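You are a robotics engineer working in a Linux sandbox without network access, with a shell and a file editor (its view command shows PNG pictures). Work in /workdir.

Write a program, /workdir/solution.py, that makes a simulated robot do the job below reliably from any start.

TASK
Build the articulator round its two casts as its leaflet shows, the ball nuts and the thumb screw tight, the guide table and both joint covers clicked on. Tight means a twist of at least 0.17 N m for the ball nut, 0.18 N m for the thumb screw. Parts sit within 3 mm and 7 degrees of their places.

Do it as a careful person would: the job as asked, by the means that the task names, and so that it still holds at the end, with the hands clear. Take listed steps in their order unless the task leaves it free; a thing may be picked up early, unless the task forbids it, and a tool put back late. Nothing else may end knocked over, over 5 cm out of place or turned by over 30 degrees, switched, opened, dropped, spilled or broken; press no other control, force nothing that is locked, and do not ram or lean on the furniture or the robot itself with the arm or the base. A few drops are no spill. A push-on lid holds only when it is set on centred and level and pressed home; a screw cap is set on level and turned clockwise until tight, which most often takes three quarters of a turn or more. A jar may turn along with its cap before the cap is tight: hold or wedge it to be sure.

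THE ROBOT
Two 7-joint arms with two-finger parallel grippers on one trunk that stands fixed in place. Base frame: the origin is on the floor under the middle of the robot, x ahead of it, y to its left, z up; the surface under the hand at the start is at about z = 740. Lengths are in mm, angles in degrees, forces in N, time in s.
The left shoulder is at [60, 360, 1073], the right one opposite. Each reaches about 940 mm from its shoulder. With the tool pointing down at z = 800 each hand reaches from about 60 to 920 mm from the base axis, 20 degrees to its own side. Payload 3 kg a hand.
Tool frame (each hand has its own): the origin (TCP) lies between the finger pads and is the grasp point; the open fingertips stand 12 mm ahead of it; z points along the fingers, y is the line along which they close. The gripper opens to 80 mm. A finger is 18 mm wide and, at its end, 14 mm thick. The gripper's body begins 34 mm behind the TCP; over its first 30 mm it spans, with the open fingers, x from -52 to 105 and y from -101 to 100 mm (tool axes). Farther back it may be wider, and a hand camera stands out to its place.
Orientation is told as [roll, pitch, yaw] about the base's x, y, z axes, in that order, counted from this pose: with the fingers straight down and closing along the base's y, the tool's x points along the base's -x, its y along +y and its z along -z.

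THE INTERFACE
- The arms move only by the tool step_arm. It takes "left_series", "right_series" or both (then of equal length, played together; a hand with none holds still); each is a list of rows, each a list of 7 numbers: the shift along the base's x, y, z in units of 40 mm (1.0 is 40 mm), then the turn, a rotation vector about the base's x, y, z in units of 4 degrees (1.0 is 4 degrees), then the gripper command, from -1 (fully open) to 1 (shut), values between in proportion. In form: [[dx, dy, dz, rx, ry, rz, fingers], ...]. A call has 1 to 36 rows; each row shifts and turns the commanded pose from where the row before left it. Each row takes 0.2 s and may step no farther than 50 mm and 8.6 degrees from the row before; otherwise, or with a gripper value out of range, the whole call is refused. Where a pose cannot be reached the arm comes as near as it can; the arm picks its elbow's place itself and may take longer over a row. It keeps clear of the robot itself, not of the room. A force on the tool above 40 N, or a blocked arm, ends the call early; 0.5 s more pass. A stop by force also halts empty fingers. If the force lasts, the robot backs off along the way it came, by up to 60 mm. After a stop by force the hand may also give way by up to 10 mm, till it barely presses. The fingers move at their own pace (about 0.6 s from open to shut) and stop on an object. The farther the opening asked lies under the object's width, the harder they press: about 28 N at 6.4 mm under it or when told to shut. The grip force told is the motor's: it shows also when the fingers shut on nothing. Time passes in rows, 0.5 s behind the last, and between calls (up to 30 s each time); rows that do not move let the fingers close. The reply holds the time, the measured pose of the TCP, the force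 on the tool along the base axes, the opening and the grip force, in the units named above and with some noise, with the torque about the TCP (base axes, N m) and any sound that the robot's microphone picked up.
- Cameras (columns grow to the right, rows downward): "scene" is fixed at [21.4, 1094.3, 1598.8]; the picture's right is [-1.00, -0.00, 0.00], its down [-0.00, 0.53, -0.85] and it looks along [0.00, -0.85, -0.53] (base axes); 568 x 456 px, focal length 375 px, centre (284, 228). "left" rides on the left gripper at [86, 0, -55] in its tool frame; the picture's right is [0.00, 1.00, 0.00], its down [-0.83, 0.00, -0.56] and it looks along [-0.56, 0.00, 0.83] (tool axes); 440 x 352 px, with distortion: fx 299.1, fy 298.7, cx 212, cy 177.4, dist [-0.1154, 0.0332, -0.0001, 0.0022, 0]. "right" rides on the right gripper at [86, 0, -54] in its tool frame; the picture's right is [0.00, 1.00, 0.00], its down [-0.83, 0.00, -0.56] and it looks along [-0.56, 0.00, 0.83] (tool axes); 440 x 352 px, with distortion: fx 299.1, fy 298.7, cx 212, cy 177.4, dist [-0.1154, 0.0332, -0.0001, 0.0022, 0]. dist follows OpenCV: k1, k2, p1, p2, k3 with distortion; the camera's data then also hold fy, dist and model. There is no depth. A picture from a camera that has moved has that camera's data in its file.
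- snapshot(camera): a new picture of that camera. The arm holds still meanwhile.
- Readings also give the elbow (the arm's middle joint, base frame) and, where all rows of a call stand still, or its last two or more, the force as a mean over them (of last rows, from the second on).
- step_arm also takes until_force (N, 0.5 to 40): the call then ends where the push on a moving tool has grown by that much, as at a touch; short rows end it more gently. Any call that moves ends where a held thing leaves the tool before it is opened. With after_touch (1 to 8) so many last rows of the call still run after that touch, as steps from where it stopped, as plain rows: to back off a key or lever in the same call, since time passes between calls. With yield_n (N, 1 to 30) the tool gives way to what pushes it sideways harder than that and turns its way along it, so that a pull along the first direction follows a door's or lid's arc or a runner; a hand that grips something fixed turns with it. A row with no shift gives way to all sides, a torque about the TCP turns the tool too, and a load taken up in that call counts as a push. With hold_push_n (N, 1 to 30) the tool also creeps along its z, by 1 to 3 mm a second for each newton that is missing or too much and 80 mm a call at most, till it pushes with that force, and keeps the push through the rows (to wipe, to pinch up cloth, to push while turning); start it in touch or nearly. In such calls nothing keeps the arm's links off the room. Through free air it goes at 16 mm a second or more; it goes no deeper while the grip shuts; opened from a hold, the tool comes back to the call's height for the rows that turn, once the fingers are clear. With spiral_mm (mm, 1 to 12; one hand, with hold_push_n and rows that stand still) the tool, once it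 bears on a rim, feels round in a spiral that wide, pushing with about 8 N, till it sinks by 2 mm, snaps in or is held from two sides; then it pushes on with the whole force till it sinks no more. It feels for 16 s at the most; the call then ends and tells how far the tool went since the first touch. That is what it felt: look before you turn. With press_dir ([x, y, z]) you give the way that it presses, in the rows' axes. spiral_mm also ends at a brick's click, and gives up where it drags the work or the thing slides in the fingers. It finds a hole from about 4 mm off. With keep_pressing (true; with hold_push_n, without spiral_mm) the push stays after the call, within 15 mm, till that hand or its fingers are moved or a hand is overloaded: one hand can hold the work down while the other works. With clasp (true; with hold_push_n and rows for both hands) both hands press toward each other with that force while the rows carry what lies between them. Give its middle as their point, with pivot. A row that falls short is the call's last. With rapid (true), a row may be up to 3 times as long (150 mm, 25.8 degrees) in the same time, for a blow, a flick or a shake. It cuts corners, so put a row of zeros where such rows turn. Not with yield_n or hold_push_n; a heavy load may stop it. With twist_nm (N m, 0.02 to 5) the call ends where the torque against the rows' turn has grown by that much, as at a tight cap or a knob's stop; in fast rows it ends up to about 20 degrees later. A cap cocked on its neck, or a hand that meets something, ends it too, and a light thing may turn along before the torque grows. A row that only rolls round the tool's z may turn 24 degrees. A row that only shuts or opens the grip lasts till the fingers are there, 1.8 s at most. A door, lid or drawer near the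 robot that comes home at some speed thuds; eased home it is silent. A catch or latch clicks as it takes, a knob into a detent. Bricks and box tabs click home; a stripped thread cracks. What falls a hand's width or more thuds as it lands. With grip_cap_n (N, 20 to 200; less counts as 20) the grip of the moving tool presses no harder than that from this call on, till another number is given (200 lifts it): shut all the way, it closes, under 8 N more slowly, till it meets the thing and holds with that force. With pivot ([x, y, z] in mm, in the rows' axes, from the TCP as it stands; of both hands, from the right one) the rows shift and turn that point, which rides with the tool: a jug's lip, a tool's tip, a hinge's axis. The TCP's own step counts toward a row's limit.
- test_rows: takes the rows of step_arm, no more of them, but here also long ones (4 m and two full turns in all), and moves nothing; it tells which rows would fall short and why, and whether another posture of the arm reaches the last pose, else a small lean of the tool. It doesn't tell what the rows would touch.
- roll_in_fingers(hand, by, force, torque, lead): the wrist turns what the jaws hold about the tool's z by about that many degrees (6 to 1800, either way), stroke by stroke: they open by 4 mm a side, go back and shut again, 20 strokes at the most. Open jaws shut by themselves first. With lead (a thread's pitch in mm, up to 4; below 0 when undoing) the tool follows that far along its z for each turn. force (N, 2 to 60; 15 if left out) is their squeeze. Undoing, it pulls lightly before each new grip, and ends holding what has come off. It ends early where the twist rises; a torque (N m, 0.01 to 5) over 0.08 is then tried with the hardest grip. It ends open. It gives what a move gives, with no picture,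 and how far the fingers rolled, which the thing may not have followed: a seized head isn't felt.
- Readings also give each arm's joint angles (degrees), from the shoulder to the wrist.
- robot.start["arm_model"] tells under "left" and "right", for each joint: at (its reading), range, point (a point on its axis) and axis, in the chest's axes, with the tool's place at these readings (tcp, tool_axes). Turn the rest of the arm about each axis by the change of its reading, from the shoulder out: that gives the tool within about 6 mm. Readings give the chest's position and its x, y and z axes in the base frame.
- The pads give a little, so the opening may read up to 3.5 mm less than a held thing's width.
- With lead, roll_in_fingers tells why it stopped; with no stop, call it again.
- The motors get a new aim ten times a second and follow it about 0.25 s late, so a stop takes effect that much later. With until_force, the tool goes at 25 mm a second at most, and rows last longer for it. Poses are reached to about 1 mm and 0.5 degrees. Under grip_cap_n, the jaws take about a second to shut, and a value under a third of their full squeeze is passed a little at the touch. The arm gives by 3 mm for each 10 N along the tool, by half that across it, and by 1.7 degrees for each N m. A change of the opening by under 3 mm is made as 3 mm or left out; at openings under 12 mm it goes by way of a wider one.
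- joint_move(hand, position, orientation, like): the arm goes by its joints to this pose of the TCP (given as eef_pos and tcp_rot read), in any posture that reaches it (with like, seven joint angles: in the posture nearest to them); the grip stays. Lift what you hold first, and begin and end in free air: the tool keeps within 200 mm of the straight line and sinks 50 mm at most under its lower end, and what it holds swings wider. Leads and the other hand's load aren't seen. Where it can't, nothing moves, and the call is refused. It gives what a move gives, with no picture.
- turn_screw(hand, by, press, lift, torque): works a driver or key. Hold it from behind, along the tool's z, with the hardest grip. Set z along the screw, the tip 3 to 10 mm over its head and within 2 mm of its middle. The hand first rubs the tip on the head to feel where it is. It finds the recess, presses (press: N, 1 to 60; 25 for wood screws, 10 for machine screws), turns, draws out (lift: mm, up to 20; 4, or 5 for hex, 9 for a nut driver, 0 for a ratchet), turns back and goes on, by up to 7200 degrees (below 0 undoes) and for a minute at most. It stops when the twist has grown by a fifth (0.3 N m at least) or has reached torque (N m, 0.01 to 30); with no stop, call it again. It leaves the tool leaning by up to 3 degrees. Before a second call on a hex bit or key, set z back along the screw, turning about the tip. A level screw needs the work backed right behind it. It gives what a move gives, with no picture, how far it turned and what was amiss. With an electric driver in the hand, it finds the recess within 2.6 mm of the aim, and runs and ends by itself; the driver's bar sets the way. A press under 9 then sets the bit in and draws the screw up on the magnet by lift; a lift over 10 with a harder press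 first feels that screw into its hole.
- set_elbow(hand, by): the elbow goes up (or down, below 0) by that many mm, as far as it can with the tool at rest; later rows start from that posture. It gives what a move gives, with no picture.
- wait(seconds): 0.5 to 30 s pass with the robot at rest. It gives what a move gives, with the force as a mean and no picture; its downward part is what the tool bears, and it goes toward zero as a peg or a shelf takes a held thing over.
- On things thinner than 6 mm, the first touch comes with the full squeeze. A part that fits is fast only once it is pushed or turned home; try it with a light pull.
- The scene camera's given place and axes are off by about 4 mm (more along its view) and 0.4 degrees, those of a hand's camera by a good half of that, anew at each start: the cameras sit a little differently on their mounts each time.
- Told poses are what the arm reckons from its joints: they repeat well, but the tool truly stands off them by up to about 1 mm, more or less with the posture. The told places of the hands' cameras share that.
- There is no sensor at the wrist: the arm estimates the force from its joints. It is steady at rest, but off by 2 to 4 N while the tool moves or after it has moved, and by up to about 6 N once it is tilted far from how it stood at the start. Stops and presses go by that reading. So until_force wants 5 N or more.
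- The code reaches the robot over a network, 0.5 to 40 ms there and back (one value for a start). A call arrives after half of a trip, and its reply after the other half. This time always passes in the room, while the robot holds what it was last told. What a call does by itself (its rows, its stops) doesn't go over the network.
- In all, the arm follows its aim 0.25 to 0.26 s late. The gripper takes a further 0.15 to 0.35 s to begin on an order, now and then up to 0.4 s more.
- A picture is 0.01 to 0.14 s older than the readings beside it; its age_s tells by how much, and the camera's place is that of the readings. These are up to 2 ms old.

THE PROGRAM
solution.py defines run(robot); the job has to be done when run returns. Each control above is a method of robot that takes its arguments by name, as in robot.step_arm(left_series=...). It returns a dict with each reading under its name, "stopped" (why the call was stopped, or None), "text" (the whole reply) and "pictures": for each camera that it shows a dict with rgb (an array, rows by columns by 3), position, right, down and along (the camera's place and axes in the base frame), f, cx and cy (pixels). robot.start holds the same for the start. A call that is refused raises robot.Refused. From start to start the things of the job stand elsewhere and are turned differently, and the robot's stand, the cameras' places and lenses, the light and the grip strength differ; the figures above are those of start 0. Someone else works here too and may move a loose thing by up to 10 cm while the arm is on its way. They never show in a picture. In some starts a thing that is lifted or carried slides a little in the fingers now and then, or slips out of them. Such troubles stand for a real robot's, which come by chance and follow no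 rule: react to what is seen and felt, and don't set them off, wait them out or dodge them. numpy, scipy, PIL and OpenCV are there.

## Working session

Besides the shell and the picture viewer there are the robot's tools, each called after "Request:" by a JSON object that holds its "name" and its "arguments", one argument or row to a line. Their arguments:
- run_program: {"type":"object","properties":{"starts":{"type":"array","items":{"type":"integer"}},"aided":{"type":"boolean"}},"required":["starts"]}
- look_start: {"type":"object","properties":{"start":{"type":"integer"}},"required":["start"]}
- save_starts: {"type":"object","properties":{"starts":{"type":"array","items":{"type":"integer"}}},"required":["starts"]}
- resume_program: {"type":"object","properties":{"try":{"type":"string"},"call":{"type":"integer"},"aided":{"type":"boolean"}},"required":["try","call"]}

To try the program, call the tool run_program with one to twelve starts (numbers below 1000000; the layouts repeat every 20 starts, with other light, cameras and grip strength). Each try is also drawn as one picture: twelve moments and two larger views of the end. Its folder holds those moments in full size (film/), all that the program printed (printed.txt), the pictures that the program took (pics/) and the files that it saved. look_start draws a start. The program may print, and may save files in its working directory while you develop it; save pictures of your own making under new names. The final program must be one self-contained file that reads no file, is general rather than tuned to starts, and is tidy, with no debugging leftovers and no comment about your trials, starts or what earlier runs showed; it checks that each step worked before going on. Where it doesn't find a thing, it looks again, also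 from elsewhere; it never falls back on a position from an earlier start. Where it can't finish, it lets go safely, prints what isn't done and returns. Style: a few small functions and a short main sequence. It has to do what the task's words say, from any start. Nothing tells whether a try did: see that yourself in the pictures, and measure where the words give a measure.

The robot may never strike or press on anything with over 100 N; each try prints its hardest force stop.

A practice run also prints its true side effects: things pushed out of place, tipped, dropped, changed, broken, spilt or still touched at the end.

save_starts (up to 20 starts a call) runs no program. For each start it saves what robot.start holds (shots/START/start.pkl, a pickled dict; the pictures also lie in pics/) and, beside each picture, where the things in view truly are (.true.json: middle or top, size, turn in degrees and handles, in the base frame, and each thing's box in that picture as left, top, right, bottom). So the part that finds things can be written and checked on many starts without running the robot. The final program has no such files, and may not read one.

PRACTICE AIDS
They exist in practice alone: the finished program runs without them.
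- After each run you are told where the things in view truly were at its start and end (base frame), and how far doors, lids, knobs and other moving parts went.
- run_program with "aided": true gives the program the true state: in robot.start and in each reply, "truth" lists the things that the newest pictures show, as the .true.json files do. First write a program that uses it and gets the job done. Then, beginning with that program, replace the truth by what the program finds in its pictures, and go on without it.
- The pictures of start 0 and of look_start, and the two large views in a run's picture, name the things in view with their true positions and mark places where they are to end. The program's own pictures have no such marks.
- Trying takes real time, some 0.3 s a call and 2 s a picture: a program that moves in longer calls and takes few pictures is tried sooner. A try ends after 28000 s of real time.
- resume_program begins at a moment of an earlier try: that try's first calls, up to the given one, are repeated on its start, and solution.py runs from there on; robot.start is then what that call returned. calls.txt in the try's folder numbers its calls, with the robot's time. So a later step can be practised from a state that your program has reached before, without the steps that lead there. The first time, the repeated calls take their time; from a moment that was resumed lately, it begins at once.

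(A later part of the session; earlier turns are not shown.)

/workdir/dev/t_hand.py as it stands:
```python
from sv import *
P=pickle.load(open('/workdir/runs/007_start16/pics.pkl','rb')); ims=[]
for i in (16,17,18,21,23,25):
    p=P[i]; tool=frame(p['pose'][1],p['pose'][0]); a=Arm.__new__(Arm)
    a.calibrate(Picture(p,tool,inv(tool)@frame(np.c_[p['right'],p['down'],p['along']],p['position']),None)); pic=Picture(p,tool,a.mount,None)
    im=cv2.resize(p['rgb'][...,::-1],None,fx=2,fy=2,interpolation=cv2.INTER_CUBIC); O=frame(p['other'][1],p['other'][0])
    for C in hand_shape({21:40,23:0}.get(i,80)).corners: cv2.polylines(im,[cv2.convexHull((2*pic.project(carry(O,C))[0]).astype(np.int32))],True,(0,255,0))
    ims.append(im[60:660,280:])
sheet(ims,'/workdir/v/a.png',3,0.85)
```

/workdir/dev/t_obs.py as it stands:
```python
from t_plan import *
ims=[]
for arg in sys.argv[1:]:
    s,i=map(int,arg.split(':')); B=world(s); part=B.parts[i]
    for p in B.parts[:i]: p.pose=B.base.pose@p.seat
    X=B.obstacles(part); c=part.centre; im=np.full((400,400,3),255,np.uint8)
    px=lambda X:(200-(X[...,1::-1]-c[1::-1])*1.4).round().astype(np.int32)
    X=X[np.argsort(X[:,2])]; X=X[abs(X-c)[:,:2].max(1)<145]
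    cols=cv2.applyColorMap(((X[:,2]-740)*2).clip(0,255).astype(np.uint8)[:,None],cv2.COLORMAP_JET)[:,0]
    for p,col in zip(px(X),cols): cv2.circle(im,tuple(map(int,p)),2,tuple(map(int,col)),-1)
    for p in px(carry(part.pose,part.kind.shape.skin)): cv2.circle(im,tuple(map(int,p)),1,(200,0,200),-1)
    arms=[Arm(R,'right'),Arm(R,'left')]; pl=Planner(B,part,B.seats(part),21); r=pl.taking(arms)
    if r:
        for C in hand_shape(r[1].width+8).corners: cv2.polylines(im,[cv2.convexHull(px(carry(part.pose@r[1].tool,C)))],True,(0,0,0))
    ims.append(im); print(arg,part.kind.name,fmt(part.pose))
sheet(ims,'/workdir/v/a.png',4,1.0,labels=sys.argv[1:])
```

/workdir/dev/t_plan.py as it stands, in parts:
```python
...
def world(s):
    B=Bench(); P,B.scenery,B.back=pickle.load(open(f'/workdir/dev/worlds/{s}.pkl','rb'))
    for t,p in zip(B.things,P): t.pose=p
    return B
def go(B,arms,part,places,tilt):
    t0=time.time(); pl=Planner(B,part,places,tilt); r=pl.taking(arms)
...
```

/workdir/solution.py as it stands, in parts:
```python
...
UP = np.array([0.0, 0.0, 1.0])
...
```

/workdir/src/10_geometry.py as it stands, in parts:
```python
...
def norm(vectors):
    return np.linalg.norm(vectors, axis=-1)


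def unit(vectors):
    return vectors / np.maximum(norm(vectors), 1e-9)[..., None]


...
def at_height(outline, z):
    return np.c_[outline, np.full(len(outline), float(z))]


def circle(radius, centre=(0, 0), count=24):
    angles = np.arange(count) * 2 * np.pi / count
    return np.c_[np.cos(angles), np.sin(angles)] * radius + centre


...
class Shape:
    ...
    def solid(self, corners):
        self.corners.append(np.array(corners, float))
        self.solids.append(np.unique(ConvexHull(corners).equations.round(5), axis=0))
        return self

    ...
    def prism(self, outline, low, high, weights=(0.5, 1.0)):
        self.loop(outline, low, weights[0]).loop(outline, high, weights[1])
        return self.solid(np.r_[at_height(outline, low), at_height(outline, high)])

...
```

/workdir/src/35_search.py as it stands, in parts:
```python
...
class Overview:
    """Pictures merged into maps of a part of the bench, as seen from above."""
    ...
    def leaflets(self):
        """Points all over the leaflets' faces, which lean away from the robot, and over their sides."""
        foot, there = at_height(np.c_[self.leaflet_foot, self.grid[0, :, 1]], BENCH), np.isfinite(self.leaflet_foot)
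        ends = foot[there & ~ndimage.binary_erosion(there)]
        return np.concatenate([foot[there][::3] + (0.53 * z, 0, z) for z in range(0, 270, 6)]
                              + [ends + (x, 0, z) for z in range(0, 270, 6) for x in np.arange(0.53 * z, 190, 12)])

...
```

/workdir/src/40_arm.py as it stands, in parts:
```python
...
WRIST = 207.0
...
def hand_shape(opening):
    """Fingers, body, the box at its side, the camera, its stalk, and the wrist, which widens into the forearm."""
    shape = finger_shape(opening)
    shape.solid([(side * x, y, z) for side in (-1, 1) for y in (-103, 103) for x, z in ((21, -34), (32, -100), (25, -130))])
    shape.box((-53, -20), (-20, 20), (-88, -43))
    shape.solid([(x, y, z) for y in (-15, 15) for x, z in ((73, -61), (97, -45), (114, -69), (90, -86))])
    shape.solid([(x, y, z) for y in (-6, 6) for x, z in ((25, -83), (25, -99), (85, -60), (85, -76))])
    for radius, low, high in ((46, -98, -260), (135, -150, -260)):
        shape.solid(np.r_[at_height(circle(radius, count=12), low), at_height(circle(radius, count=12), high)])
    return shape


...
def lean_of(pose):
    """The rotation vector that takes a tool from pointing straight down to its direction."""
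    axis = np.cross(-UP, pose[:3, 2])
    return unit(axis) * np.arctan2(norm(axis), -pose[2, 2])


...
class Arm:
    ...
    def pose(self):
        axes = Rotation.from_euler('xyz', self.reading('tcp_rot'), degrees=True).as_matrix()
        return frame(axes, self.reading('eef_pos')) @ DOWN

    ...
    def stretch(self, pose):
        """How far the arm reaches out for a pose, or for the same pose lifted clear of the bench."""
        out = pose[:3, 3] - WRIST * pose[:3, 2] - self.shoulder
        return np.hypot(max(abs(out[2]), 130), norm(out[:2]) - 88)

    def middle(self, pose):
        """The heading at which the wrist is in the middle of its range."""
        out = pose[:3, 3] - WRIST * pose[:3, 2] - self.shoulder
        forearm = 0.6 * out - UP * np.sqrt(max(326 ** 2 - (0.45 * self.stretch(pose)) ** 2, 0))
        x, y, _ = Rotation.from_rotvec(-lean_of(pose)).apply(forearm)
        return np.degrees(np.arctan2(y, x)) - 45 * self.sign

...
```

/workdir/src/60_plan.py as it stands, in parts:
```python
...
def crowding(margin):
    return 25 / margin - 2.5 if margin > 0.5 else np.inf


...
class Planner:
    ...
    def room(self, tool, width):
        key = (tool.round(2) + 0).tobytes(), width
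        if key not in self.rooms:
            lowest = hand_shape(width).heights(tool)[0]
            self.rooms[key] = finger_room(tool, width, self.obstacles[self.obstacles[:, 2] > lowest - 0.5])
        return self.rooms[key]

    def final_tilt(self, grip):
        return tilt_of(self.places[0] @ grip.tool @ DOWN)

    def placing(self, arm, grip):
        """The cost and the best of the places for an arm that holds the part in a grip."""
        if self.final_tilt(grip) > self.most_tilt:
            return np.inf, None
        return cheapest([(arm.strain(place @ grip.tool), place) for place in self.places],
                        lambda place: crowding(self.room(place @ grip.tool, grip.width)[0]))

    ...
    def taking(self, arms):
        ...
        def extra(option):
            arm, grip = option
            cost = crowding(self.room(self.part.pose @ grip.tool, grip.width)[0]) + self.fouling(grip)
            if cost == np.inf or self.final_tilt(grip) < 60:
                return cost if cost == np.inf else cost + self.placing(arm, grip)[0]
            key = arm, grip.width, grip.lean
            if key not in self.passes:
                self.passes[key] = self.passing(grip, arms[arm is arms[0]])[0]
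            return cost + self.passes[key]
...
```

View /workdir/v/a.png

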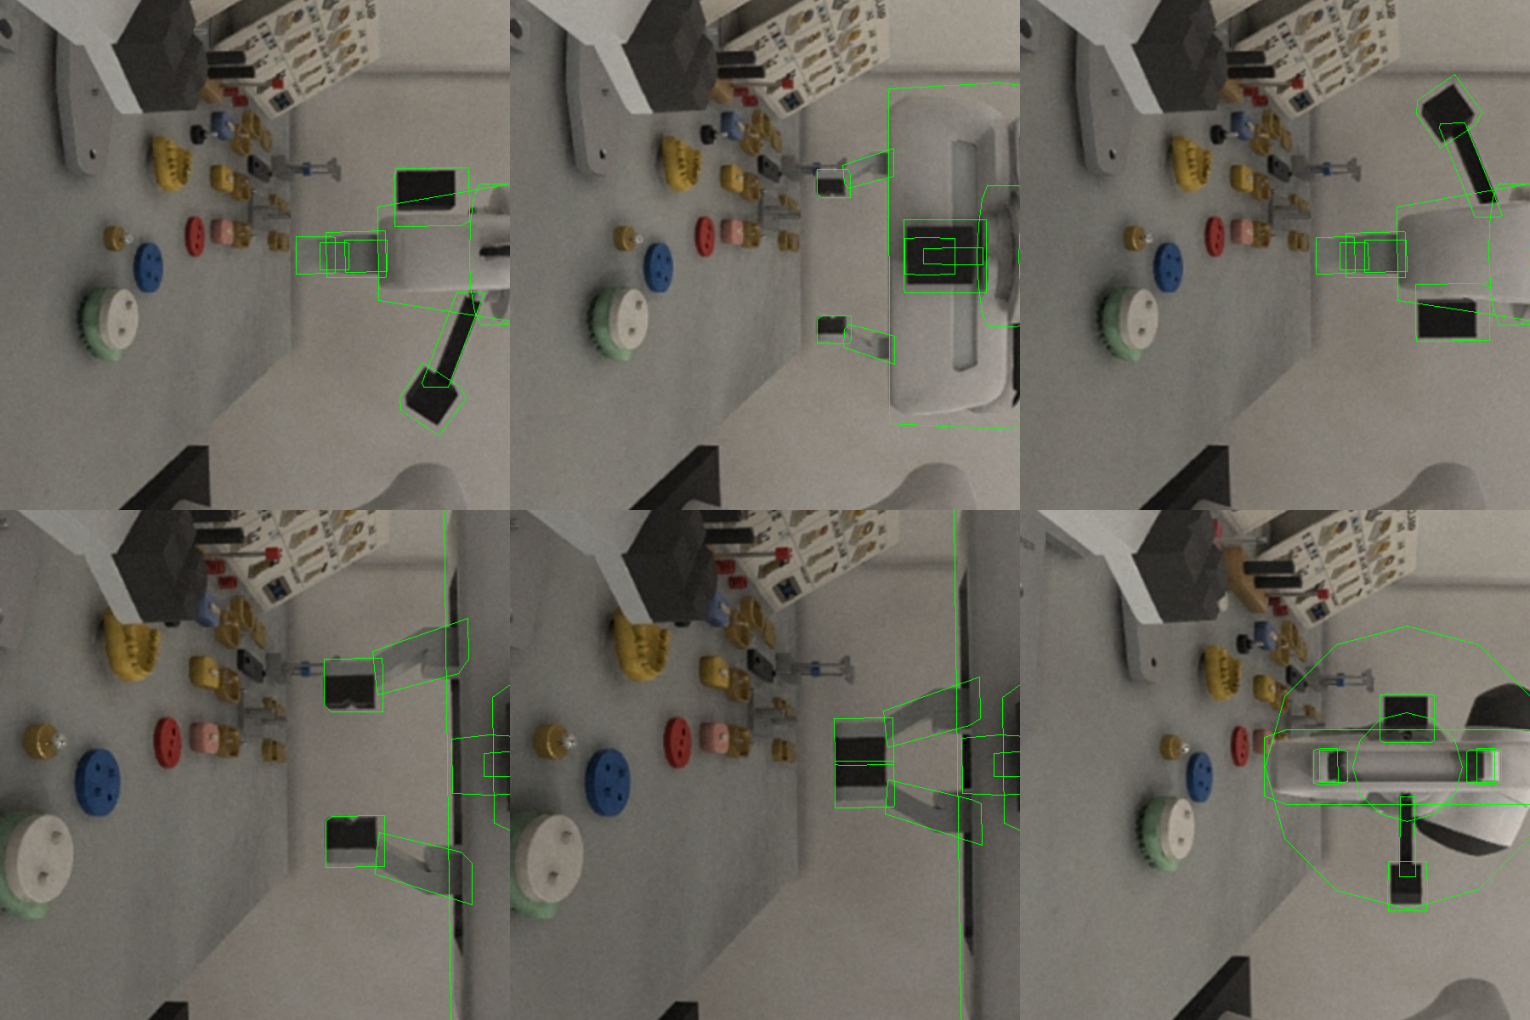

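```bash
cd /workdir && python3 - <<'E'
s=open('src/40_arm.py').read()
s=s.replace('''    for radius, low, high in ((46, -98, -260), (135, -150, -260)):
        shape.solid(np.r_[at_height(circle(radius, count=12), low), at_height(circle(radius, count=12), high)])
    return shape
''','''    return shape.prism(circle(47, count=12), -260, -98, (0, 0))
''').replace("its stalk, and the wrist, which widens into the forearm.","its stalk, and the wrist.")
s=s.replace('((21, -34), (32, -100), (25, -130))','((20, -34), (30, -100), (25, -130))')
s=s.replace('''    def middle(self, pose):
        """The heading at which the wrist is in the middle of its range."""
        out = pose[:3, 3] - WRIST * pose[:3, 2] - self.shoulder
        forearm = 0.6 * out - UP * np.sqrt(max(326 ** 2 - (0.45 * self.stretch(pose)) ** 2, 0))
        x, y, _ = Rotation.from_rotvec(-lean_of(pose)).apply(forearm)
''','''    def forearm(self, pose):
        """Roughly the forearm's direction."""
        out = pose[:3, 3] - WRIST * pose[:3, 2] - self.shoulder
        return 0.6 * out - UP * np.sqrt(max(326 ** 2 - (0.45 * self.stretch(pose)) ** 2, 0))

    def forearm_end(self, pose):
        """The middle of the joint that stands out beside the wrist."""
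        axis = pose[:3, 2]
        return pose[:3, 3] - WRIST * axis + 88 * unit(np.cross(axis, np.cross(axis, self.forearm(pose))))

    def middle(self, pose):
        """The heading at which the wrist is in the middle of its range."""
        x, y, _ = Rotation.from_rotvec(-lean_of(pose)).apply(self.forearm(pose))
''')
open('src/40_arm.py','w').write(s)
s=open('src/60_plan.py').read()
s=s.replace('''    def final_tilt(self''','''    def tightness(self, arm, tool, width):
        return crowding(min(self.room(tool, width)[0], (norm(self.obstacles - arm.forearm_end(tool)).min() - 65) / 2))

    def final_tilt(self''')
s=s.replace("crowding(self.room(place @ grip.tool, grip.width)[0])","self.tightness(arm, place @ grip.tool, grip.width)")
s=s.replace("crowding(self.room(self.part.pose @ grip.tool, grip.width)[0])","self.tightness(arm, self.part.pose @ grip.tool, grip.width)")
open('src/60_plan.py','w').write(s)
s=open('dev/t_plan.py').read()
s=s.replace("    return B\n","    O=Overview([],(200,-768),(1000,768)); O.leaflet_foot=B.back[1]; B.scenery=np.r_[B.scenery[B.scenery[:,2]<775],O.leaflets()]\n    return B\n")
open('dev/t_plan.py','w').write(s)
E
cd dev; export OMP_NUM_THREADS=1; (timeout 560 python3 t_plan.py 40 41 43 44 45 47 50 52 53 54 > /tmp/p1.txt &); timeout 560 python3 t_plan.py 58 59 2 6 8 9 11 15 16 17 > /tmp/p2.txt; sleep 30; cat /tmp/p1.txt /tmp/p2.txt | sed -E 's/\| [lr] //g; s/\| crossbar:. p1.7//'
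```

```text
40 r | wax bite:r m5.0 | crossbar:r m3.5 p1.7 | ASIDE | thumb screw:l lean40 m2.1 >r hh6.5 c2 | thumb screw:r lean180 >l hh10.0 c0 | r
41 r  | thumb screw:r lean-135 m4.2 >l hh10.0 c0 | l
43 r | guide table:r m3.5 | wax bite:r p5.6  | thumb screw:r lean180 >l hh10.0 c0 | joint cover:r lean5 m4.0(3s)
44 r  | thumb screw:l lean180 m3.0 >r hh10.0 c0 | r
45 r | guide table:r lean-10 | crossbar:l lean-10 m4.0 p1.7 | thumb screw:l lean180 >r hh10.0 c0 | r
47 r | wax bite:r m5.0 p5.2  | upper frame:l lean-10 m1.5 | thumb screw:r lean180 >l hh10.0 c0 | l
50 r | crossbar:l m4.5 p1.7 | ASIDE | thumb screw:l lean90 >r hh5.5 c2 | thumb screw:r lean180 >l hh10.0 c0 | r
52 r | wax bite:r m5.0 p5.2  | thumb screw:r lean180 >l hh10.0 c1 | r
53 r | wax bite:r lean10 p5.6 | pillar:r lean-5  | thumb screw:r lean180 m4.8 >l hh10.0 c0 | r
54 r | pillar:r lean-5 | crossbar:l m5.1 p1.7 | ball nut:NONE(1s) | ball nut:l lean-5 | ball nut:NONE(2s) | ball nut:r lean5 m2.4 | ASIDE | thumb screw:l lean135 m2.1(5s) | thumb screw:l lean180 >r hh10.0 c0 | joint cover:l lean-10
58 r | lower cast:r lean5  | ball nut:r m3.6 | ball nut:NONE(2s) | ball nut:l lean-5 | thumb screw:r lean180 >l hh10.0 c1 | joint cover:l lean-10
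59 r | crossbar:l lean-15 p1.7 | ball nut:NONE(1s) | ball nut:l lean-10 | thumb screw:r lean-155 >l hh10.0 c1 | r
2 r | crossbar:NONE(1s) | crossbar:NONE(1s) | crossbar:NONE(1s) | thumb screw:r lean180 >l hh10.0 c0 | joint cover:l lean-20
6 r | wax bite:r p5.6  | thumb screw:r lean180 >l hh10.0 c0 | l
8 r  | thumb screw:r lean180 >l hh10.0 c0 | joint cover:l lean-5
9 r  | thumb screw:r lean-145 >l hh10.0 c1(7s) | r
11 r | ASIDE | thumb screw:r lean180 | wax bite:r p3.6  | thumb screw:r lean180 >l hh10.0 c0 | l
15 r | crossbar:l lean-5 m5.0 p1.7 | thumb screw:r lean180 >l hh10.0 c1 | r
16 r  | thumb screw:r lean180 >l hh10.0 c1 | r
17 r  | thumb screw:r lean180 >l hh10.0 c1 | joint cover:NONE(5s) | joint cover:NONE(5s) | joint cover:NONE(5s)
```

```bash
cd /workdir/dev && OMP_NUM_THREADS=1 python3 t_obs.py 2:8 17:15 9:13 54:13 40:13 41:13 59:13 45:8
```

```text
2:8 crossbar [639.4 122.9 740. ] yaw 89 tilt 0
17:15 joint cover [ 775.3 -138.9  740. ] yaw 13 tilt 0
9:13 thumb screw [ 611.7 -119.1  776. ] yaw 65 tilt 180
54:13 thumb screw [731.9 212.3 763.7] yaw -137 tilt 93
40:13 thumb screw [639.4 -36.2 742.3] yaw -177 tilt 65
41:13 thumb screw [ 830.  -252.9  776. ] yaw -162 tilt 180
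59:13 thumb screw [ 869.  -157.6  776. ] yaw 57 tilt 180
45:8 crossbar [769.8  95.  740. ] yaw 90 tilt 0
```

View /workdir/v/a.png

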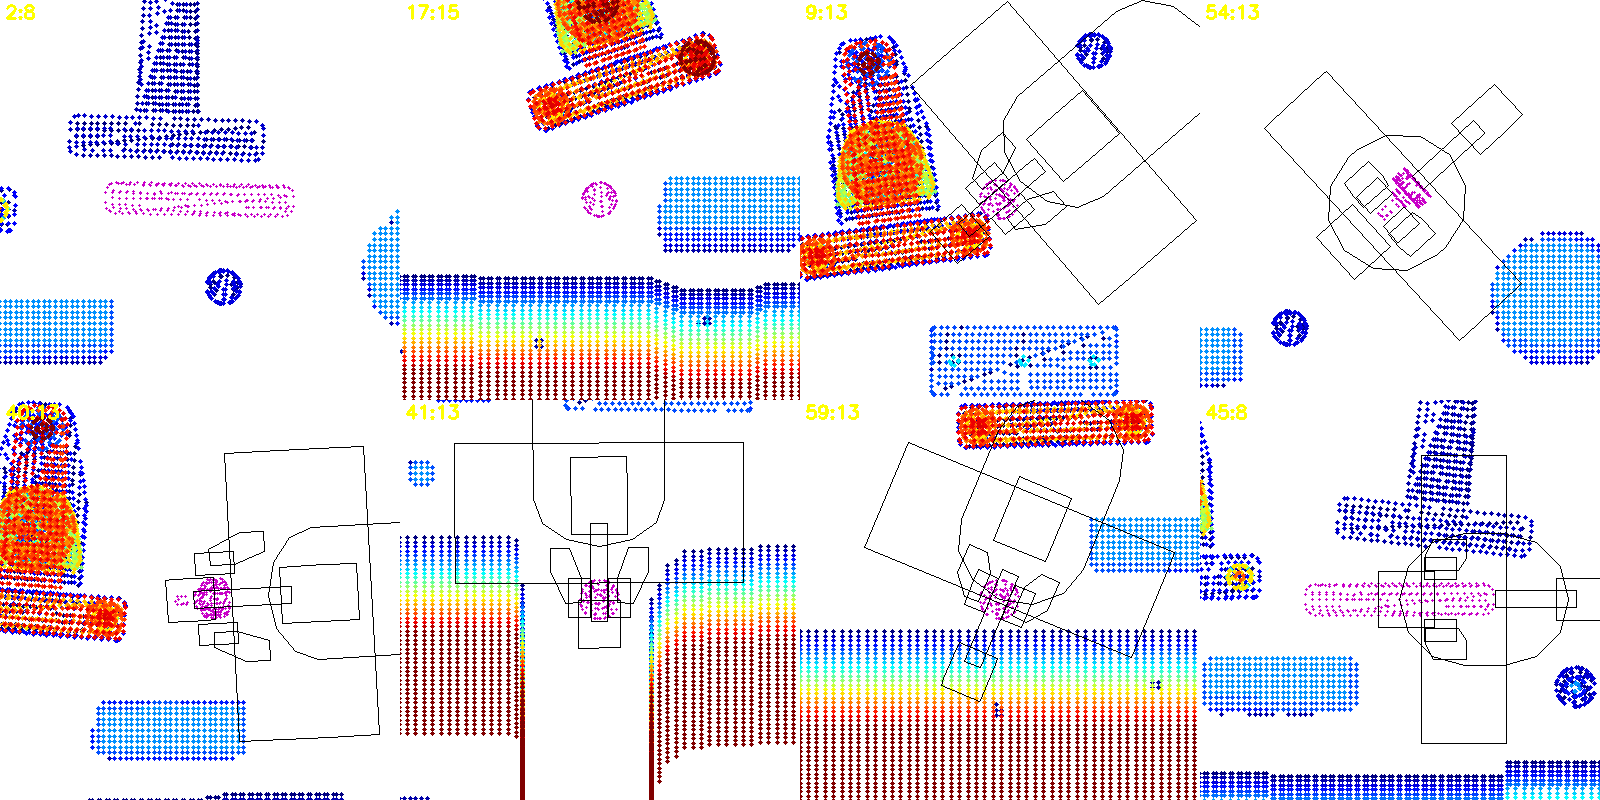

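```bash
cd /workdir; tail -32 runs/023_start4/solution.py | cut -c1-240; cut -c1-170 runs/023_start4/printed.txt | head -90; grep -h "in hand" runs/012_start4/printed.txt runs/016_start4/printed.txt runs/025_start4/printed.txt | cut -c1-160
```

```text
        w=a.reading('grip_width'); a.set_fingers(w+10); a.follow([tool_pose(P-UP*done/360,a.heading(a.aim))]); a.follow(roll(a.heading(a.aim)-hi)); a.set_fingers(0)
    f0=st('start')
    while done<total:
        by=min(a.heading(a.aim)-lo,total-done)
        a.follow([a.aim@shift(z=1.5)]); s=a.follow(roll(by),twist_nm=.4); done+=by; f0=st(f'long {done:.0f}')
        if s: break
        if a.heading(a.aim)-lo<60: again()
    hits=0
    for k in range(30):
        if a.heading(a.aim)-lo<10: again()
        h=a.heading(a.pose); s=a.follow([a.aim]+[a.aim@turn('z',8*i) for i in range(1,4)],hold_push_n=12,twist_nm=.3); done+=h-a.heading(a.pose); f=st(f'short {done:.0f} {bool(s)}')
        hits+=bool(s)
        if abs(wrap(f-f0))>4 or hits>=3: break
def run(robot):
    np.set_printoptions(suppress=True,linewidth=200)
    spy=Spy(robot); R=Arm(spy,'right'); R.opening=0
    twist(R,'ball nut'); R.set_fingers(36); R.move(shift(z=60)@R.aim)
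    robot.start.update({k:v for k,v in R.reply.items()}); robot.start['pictures']={}
    robot,R,L=setup(robot); T=truths(robot); F=find_frame(R,T)
    S=lambda x,y,z,ys=(0,):[F@shift(x,y,z)@turn('z',w) for w in ys]
    allw=range(0,360,15); R0=R
    for name,k,shape,gr,w,seats,depth,rnd in [
      ('ball nut',0,nut_shape(),G(14.5,yaws=(0,)),25,(-55,60,98.6,allw),4,1),
      ('upper articulator frame',0,upper_frame_shape(),G(13.5,y=18),42,(0,0,104.4),13,0),
      ('incisal pin',0,pin_shape(),G(114,yaws=(0,)),15,(0,-72,27,allw),88,1)]:
        P=tpose(sorted(T[name],key=lambda t:-t['centre'][1])[k],6.5*('frame' in name))
        H,g=pick(R,name,shape,P,gr,w,200,rnd,z=920)
        goal=place(R,name,shape,H,S(*seats),depth,z=980 if 'pin' in name else 920)
        if 'nut' in name: twist(R,name)
        release(R,name,w,F)
        if 'nut' in name: F=find_frame(R,truths(robot))
    print(F[:3,3])
start 229.0 hd 27 z 852.6 (-15.0, 839.0) -90.0 -93.0 -94.0 Fz -0.7 T -0.1
long 93 231.4 hd -67 z 852.3 (-109.0, 838.0) -90.0 -94.0 -94.0 Fz 3.0 T -0.02
long 363 241.1 hd -67 z 850.9 (-19.0, 838.0) -90.0 -94.0 -95.0 Fz 0.0 T -0.14
long 633 250.4 hd -67 z 850.9 (70.0, 837.0) -90.0 -94.0 -94.0 Fz 2.7 T 0.16
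long 903 259.9 hd -67 z 849.7 (160.0, 836.0) -90.0 -94.0 -94.0 Fz 2.8 T -0.1
long 1173 270.3 hd -67 z 849.3 (-110.0, 835.0) -90.0 -94.0 -94.0 Fz 2.3 T -0.16
long 1443 280.4 hd -67 z 848.4 (-20.0, 835.0) -90.0 -94.0 -94.0 Fz 2.5 T -0.03
long 1713 290.5 hd -68 z 847.9 (69.0, 834.0) -90.0 -94.0 -94.0 Fz 2.7 T -0.12
long 1880 299.2 hd 37 z 847.9 (-98.0, 833.0) -90.0 -94.0 -94.0 Fz 3.6 T -0.06
short 1904 False 300.6 hd 12 z 847.8 (-122.0, 833.0) -90.0 -94.0 -94.0 Fz 13.1 T -0.05
short 1928 False 301.9 hd -12 z 847.6 (-146.0, 833.0) -90.0 -94.0 -94.0 Fz 10.9 T -0.02
short 1952 False 303.4 hd -36 z 847.4 (-170.0, 833.0) -90.0 -94.0 -94.0 Fz 13.7 T -0.13
short 1976 False 304.8 hd -60 z 847.2 (166.0, 833.0) -90.0 -94.0 -94.0 Fz 12.2 T -0.12
short 2000 False 312.6 hd 179 z 822.3 [] -90.0 -107.0 -107.0 Fz 0.2 T 0.12
cal 0.8193078339150136 [-1.255  0.002  4.522 -0.     0.     0.003]
cal 0.8172342605381951 [ 0.506 -0.31   6.68   0.     0.    -0.002]
frame [560.47 -43.5  740.  ] yaw -107.1 tilt 0.0 0.4356706510454379
PICK ball nut
  seen [280.2  143.44 740.  ] yaw -0.0 tilt 0.0 0.6700596214121552
  [16] at grip 335.3 d [-0.1 -0.4 -0.3] F [-0.2  1.2 -0.1] T [ 0.24 -0.03 -0.02] w 44.4 0.1
  [18] closed 337.1 d [-0.5 -0.5 -0.2] F [ 0.1  1.1 -0.4] T [ 0.14 -0.02 -0.04] w 24.2 32.5
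  closed [280.42 142.93 740.  ] yaw -0.0 tilt 0.0 0.5948812424266665 in hand [0.69 0.03 0.3 ] yaw -0.2 tilt 0.1
  [20] hover 341.8 d [-0.2 -0.3 -0.3] F [-0.3 -0.6  1.5] T [ 0.08 -0.04  0.08] w 24.2 33.0
  held [ 0.03 -0.05  0.25] yaw -0.1 tilt 1.4 0.6260493558527587
  [22] near 343.4 d [-0.4 -0.   0.3] F [ 0.2 -0.6  0.4] T [0.15 0.07 0.01] w 24.2 33.3
  [23] down 345.6 d [ 0.3 -0.  -0.1] F [-2.5 -1.2  6.4] T [ 0.09 -0.07  0.19] w 24.2 33.2
start 345.6 hd 13 z 852.7 (55.0, 839.0) -90.0 -107.0 -107.0 Fz 6.4 T 0.19
long 72 347.7 hd -58 z 852.5 (-16.0, 838.0) -90.0 -107.0 -107.0 Fz 9.8 T 0.01
long 342 358.6 hd -59 z 852.3 (73.0, 838.0) -90.0 -107.0 -107.0 Fz 0.2 T -0.09
long 612 368.5 hd -59 z 851.1 (163.0, 837.0) -90.0 -107.0 -107.0 Fz 1.1 T -0.07
long 882 378.0 hd -59 z 851.0 (-107.0, 836.0) -90.0 -107.0 -107.0 Fz 1.5 T -0.07
long 1152 387.4 hd -59 z 850.0 (-18.0, 835.0) -90.0 -107.0 -107.0 Fz 2.4 T -0.15
long 1422 397.9 hd -58 z 849.0 (72.0, 835.0) -90.0 -107.0 -107.0 Fz -0.2 T -0.06
long 1692 407.4 hd -59 z 848.2 (162.0, 834.0) -90.0 -107.0 -107.0 Fz -1.1 T -0.06
long 1880 416.7 hd 23 z 848.0 (-27.0, 833.0) -90.0 -107.0 -107.0 Fz 1.3 T 0.03
short 1904 False 418.1 hd -1 z 847.9 (-51.0, 833.0) -90.0 -107.0 -107.0 Fz 11.9 T -0.01
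short 1928 False 419.6 hd -25 z 847.8 (-75.0, 833.0) -90.0 -107.0 -107.0 Fz 12.1 T -0.04
short 1952 False 420.9 hd -49 z 847.7 (-100.0, 833.0) -90.0 -107.0 -107.0 Fz 12.6 T -0.08
short 1977 False 428.9 hd 188 z 837.3 [] -90.0 -121.0 -121.0 Fz 10.8 T 0.07
  [89] open 430.9 d [0.1 0.2 0.2] F [ 0.   0.4 -1.2] T [0.07 0.01 0.01] w 35.0 0.2
frame [598.81 -33.99 740.  ] yaw -117.9 tilt 0.0 0.41866446132046004
PICK upper articulator frame
  seen [546.44 160.98 740.  ] yaw -89.9 tilt 0.0 0.7370300124896065
  [101] at grip 449.1 d [-0.6 -0.  -1.2] F [ 0.1 -0.3  0.3] T [ 0.3   0.09 -0.03] w 62.0 0.1
  [103] closed 450.8 d [-0.6 -0.  -1.2] F [-0.3 -0.3  0.6] T [ 0.25  0.2  -0.12] w 42.0 32.9
  closed [546.11 161.24 740.  ] yaw -89.9 tilt 0.0 0.48444913531495337 in hand [-0.3   0.37  1.56] yaw -0.1 tilt 0.2
  [105] hover 454.6 d [-0.1 -0.4 -0.6] F [ 0.1  0.9 -1.1] T [0.15 0.14 0.03] w 42.0 33.5
  held [ 0.33  0.92 -0.83] yaw 0.2 tilt 0.6 0.5833978151642466
  [107] near 456.2 d [-0.6 -0.2 -0.8] F [ 0.3  1.1 -1.4] T [0.11 0.04 0.08] w 42.0 33.0
   # 108 step_arm ['stopped in row 11 (right hand): touch']
  [108] down 458.9 d [-0.1 -0.1  0.5] F [ 0.6  0.3 -2.4] T [0.17 0.05 0.1 ] w 42.0 33.1
  [109] open 459.9 d [0.  0.  0.2] F [ 0.4  0.3 -0.1] T [0.18 0.03 0.1 ] w 51.9 0.0
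      upper articulator frame [  0.5  -5.2 110. ] [104. 115.] -118.0 0 {}
PICK incisal pin
  seen [ 671.63 -323.3   744.  ] yaw 0.0 tilt 0.0 0.5827955419032184
  [114] at grip 466.2 d [-0.2  0.4  0.1] F [-0.7 -0.1  0.3] T [ 0.07 -0.17  0.08] w 35.0 0.1
  [116] closed 467.4 d [-0.2  0.3  0.3] F [-0.7 -0.2  0.3] T [ 0.04 -0.19  0.05] w 14.3 33.6
  closed [ 671.55 -323.37  744.  ] yaw 0.0 tilt 0.0 0.3204183104804025 in hand [ 0.35 -0.27 -0.3 ] yaw -0.0 tilt 0.1
  [118] hover 471.0 d [-0.4  0.2 -0.1] F [ 0.2 -1.2 -2.9] T [ 0.23 -0.14  0.06] w 14.3 33.0
  held [ 0.81 -2.12  1.35] yaw -0.0 tilt 1.8 0.6710568988595554
  [120] near 472.6 d [-0.2 -0.1  0.2] F [ 0.3  0.5 -1.6] T [ 0.02 -0.12  0.03] w 14.3 32.9
   # 121 step_arm ['stopped in row 21 (right hand): touch']
  [121] down 477.4 d [ 0.2 -0.3 -0.1] F [-0.2  0.6  1.4] T [ 0.15 -0.2   0.09] w 14.3 33.0
  [122] open 478.5 d [0. 0. 0.] F [-0.4  0.5  1. ] T [ 0.16 -0.19  0.09] w 25.3 0.1
      incisal pin [  1.1 -70.5  87. ] [ 27. 147.] -77.0 0 {}
[598.81335705 -33.98736688 740.0006249 ]
  closed [ 726.06 -105.6   740.  ] yaw -133.2 tilt 0.0 0.6262169866383126 in hand [-0.04 -0.73 -0.4 ] yaw 0.1 tilt 0.2
  closed [693.01 187.46 740.  ] yaw -0.0 tilt 0.0 0.5714673407024191 in hand [1.37 0.06 0.5 ] yaw 0.1 tilt 0.1
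  closed [ 584.68 -194.08  740.  ] yaw -73.9 tilt 0.0 0.6490757919598196 in hand [-0.11 -0.05  0.62] yaw -0.4 tilt 0.2
  closed [429.42  10.4  740.  ] yaw 136.4 tilt 0.0 0.4075996065960755 in hand [ 0.59 -0.07  0.15] yaw -1.1 tilt 0.4
  closed [ 570.96 -293.83  740.  ] yaw -98.7 tilt 0.0 0.5746557570836032 in hand [-0.03  0.8   0.8 ] yaw -1.1 tilt 0.1
  closed [ 478.83 -298.05  740.  ] yaw -140.5 tilt 0.0 0.6339668559742447 in hand [-0.21  0.3   0.4 ] yaw 1.0 tilt 0.2
  closed [430.03  10.3  740.  ] yaw 137.6 tilt 0.0 0.6693007894667502 in hand [-0.27 -0.18  0.18] yaw -0.0 tilt 0.1
  closed [ 571.1  -293.68  740.  ] yaw -98.6 tilt 0.0 0.572431453617304 in hand [ 0.01 -0.07  0.3 ] yaw -1.4 tilt 0.2
  closed [ 480.06 -296.45  740.  ] yaw -140.9 tilt 0.0 0.6420974702980093 in hand [ 0.09 -0.91  0.4 ] yaw 0.2 tilt 0.0
  closed [ 679.77 -226.24  766.  ] yaw 0.0 tilt 0.0 0.5021495056173457 in hand [ 0.78  0.37 -0.1 ] yaw -0.2 tilt 0.1
  closed [ 675.92 -276.34  766.  ] yaw 0.0 tilt 0.0 0.6026968568964358 in hand [-0.03  0.16 -0.5 ] yaw -0.2 tilt 0.1
  closed [660.55 124.12 740.  ] yaw -87.8 tilt 0.0 0.7381066559362992 in hand [-0.09  0.12 -0.27] yaw -0.3 tilt 0.2
  closed [436.98 -89.89 740.  ] yaw -0.0 tilt 0.0 0.6021922259704832 in hand [ 0.68  0.15 -0.4 ] yaw -0.0 tilt 0.2
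  closed [402.36 122.99 740.  ] yaw 0.0 tilt 0.0 0.41347539156679025 in hand [ 0.08 -0.36  0.4 ] yaw 0.0 tilt 0.2
  closed [ 476.84 -160.83  740.  ] yaw 0.0 tilt 0.0 0.4595006082233681 in hand [ 0.37 -0.01  0.6 ] yaw -0.2 tilt 0.1
```

```bash
cd /workdir && grep -v "#" runs/028_start4/printed.txt | tail -32 | cut -c1-230
```

```text
[40] 270 False 538.8 hd -59 z 876.9 w 26.4 (65.0, 842.0, 1) (-118.0, 740.0) (-124.0, 802.0) (-124.0, 835.0) (-118.0, 845.0) Fz 6.9 T -0.07
[47] 539 False 548.9 hd -59 z 877.5 w 26.4 (155.0, 842.0, 0) (-118.0, 740.0) (-125.0, 802.0) (-125.0, 835.0) (-118.0, 844.0) Fz 9.0 T -0.07
[54] 810 False 559.0 hd -59 z 876.4 w 26.4 (-115.0, 841.0, 0) (-118.0, 740.0) (-125.0, 802.0) (-125.0, 835.0) (-118.0, 844.0) Fz 8.4 T -0.23
[60] back 565.7 hd 217 z 876.9 w 26.4 (-110.0, 841.0, 0) (-118.0, 740.0) (-125.0, 802.0) (-123.0, 835.0) (-118.0, 844.0) Fz 0.0 T 0.0
[63] 1085 False 569.8 hd -58 z 875.8 w 26.4 (-25.0, 840.0, 0) (-118.0, 740.0) (-126.0, 802.0) (-125.0, 835.0) (-118.0, 844.0) Fz 7.1 T -0.04
[70] 1355 False 581.1 hd -59 z 875.5 w 26.4 (64.0, 839.0, 0) (-118.0, 740.0) (-126.0, 802.0) (-126.0, 835.0) (-118.0, 844.0) Fz 7.6 T 0.0
[77] 1413 True 589.2 hd 154 z 875.4 w 26.4 (7.0, 839.0, 0) (-118.0, 740.0) (-126.0, 802.0) (-123.0, 835.0) (-118.0, 844.0) Fz 0.8 T 0.01
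[82] fine [0.0, -0.1, 0.02] 592.2 hd 138 z 875.2 w 26.4 (-9.0, 839.0, 0) (-118.0, 740.0) (-126.0, 802.0) (-123.0, 835.0) (-118.0, 844.0) Fz 10.0 T 0.02
[85] 1625 False 595.7 hd -59 z 874.5 w 26.4 (154.0, 839.0, 0) (-118.0, 740.0) (-126.0, 802.0) (-123.0, 835.0) (-118.0, 844.0) Fz 9.5 T 0.1
[92] 1895 False 605.6 hd -59 z 873.7 w 26.4 (-116.0, 838.0, 0) (-118.0, 740.0) (-126.0, 802.0) (-125.0, 835.0) (-118.0, 844.0) Fz 9.4 T -0.14
[99] 1955 False 614.7 hd 151 z 873.7 w 26.4 (-177.0, 838.0, 0) (-118.0, 740.0) (-126.0, 802.0) (-125.0, 835.0) (-118.0, 844.0) Fz 9.0 T 0.04
[102] 2015 False 617.6 hd 91 z 873.5 w 26.4 (124.0, 838.0, 0) (-118.0, 740.0) (-126.0, 802.0) (-125.0, 835.0) (-118.0, 844.0) Fz 10.3 T -0.22
[105] 2021 True 619.3 hd 85 z 873.5 w 26.4 (117.0, 838.0, 0) (-118.0, 740.0) (-123.0, 802.0) (-121.0, 835.0) (-118.0, 844.0) Fz 1.4 T -0.02
[110] fine [-0.06, -0.14, 0.09] 622.3 hd 70 z 873.5 w 26.4 (102.0, 837.0, 0) (-118.0, 740.0) (-123.0, 802.0) (-121.0, 835.0) (-118.0, 844.0) Fz 9.2 T 0.09
[113] 2096 False 625.3 hd 10 z 873.2 w 26.4 (42.0, 837.0, 0) (-118.0, 740.0) (-124.0, 802.0) (-121.0, 835.0) (-118.0, 844.0) Fz 11.4 T -0.06
[116] 2157 False 629.0 hd -50 z 873.3 w 26.4 (-18.0, 837.0, 0) (-118.0, 740.0) (-124.0, 802.0) (-121.0, 835.0) (-118.0, 844.0) Fz 10.5 T 0.14
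[123] 2217 False 637.9 hd 151 z 873.3 w 26.4 (-78.0, 837.0, 0) (-118.0, 740.0) (-124.0, 802.0) (-122.0, 835.0) (-118.0, 844.0) Fz 9.6 T -0.1
[126] 2276 False 641.6 hd 91 z 873.1 w 26.4 (-138.0, 837.0, 0) (-118.0, 740.0) (-124.0, 802.0) (-122.0, 835.0) (-118.0, 844.0) Fz 10.3 T -0.02
[129] 2336 False 644.5 hd 31 z 873.0 w 26.4 (162.0, 837.0, 0) (-118.0, 740.0) (-124.0, 802.0) (-122.0, 835.0) (-118.0, 844.0) Fz 10.7 T -0.01
[132] 2396 False 647.9 hd -29 z 873.0 w 26.4 (102.0, 836.0, 0) (-118.0, 740.0) (-124.0, 802.0) (-122.0, 835.0) (-118.0, 844.0) Fz 8.9 T -0.06
[135] 2426 False 650.4 hd -59 z 873.0 w 26.4 (72.0, 836.0, 1) (-118.0, 740.0) (-124.0, 802.0) (-122.0, 835.0) (-118.0, 844.0) Fz 8.4 T 0.03
[142] 2449 True 658.6 hd 188 z 872.2 w 26.4 (49.0, 837.0, 0) (-118.0, 740.0) (-124.0, 802.0) (-121.0, 835.0) (-117.0, 844.0) Fz 0.5 T -0.3
[147] fine [0.28, 0.3, 0.32] 661.6 hd 174 z 872.2 w 26.4 (37.0, 836.0, 1) (-118.0, 740.0) (-124.0, 802.0) (-122.0, 835.0) (-119.0, 844.0) Fz 8.8 T 0.32
  [149] open 663.5 d [0.9 0.  0. ] F [-0.8  0.5 -0.7] T [0.06 0.06 0.12] w 38.5 0.0
      thumb screw [ -1.2   1.  115. ] [ 97. 133.] 37.0 0 {}
lower articulator frame -118.0 [740.0, 842.0]
mounted lower cast -122.0 [766.0, 799.0]
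wax bite record -124.0 [796.0, 805.0]
mounted upper cast -124.0 [802.0, 840.0]
upper mounting plate -122.0 [835.0, 845.0]
upper articulator frame -119.0 [844.0, 855.0]
thumb screw 37.0 [837.0, 873.0]
```

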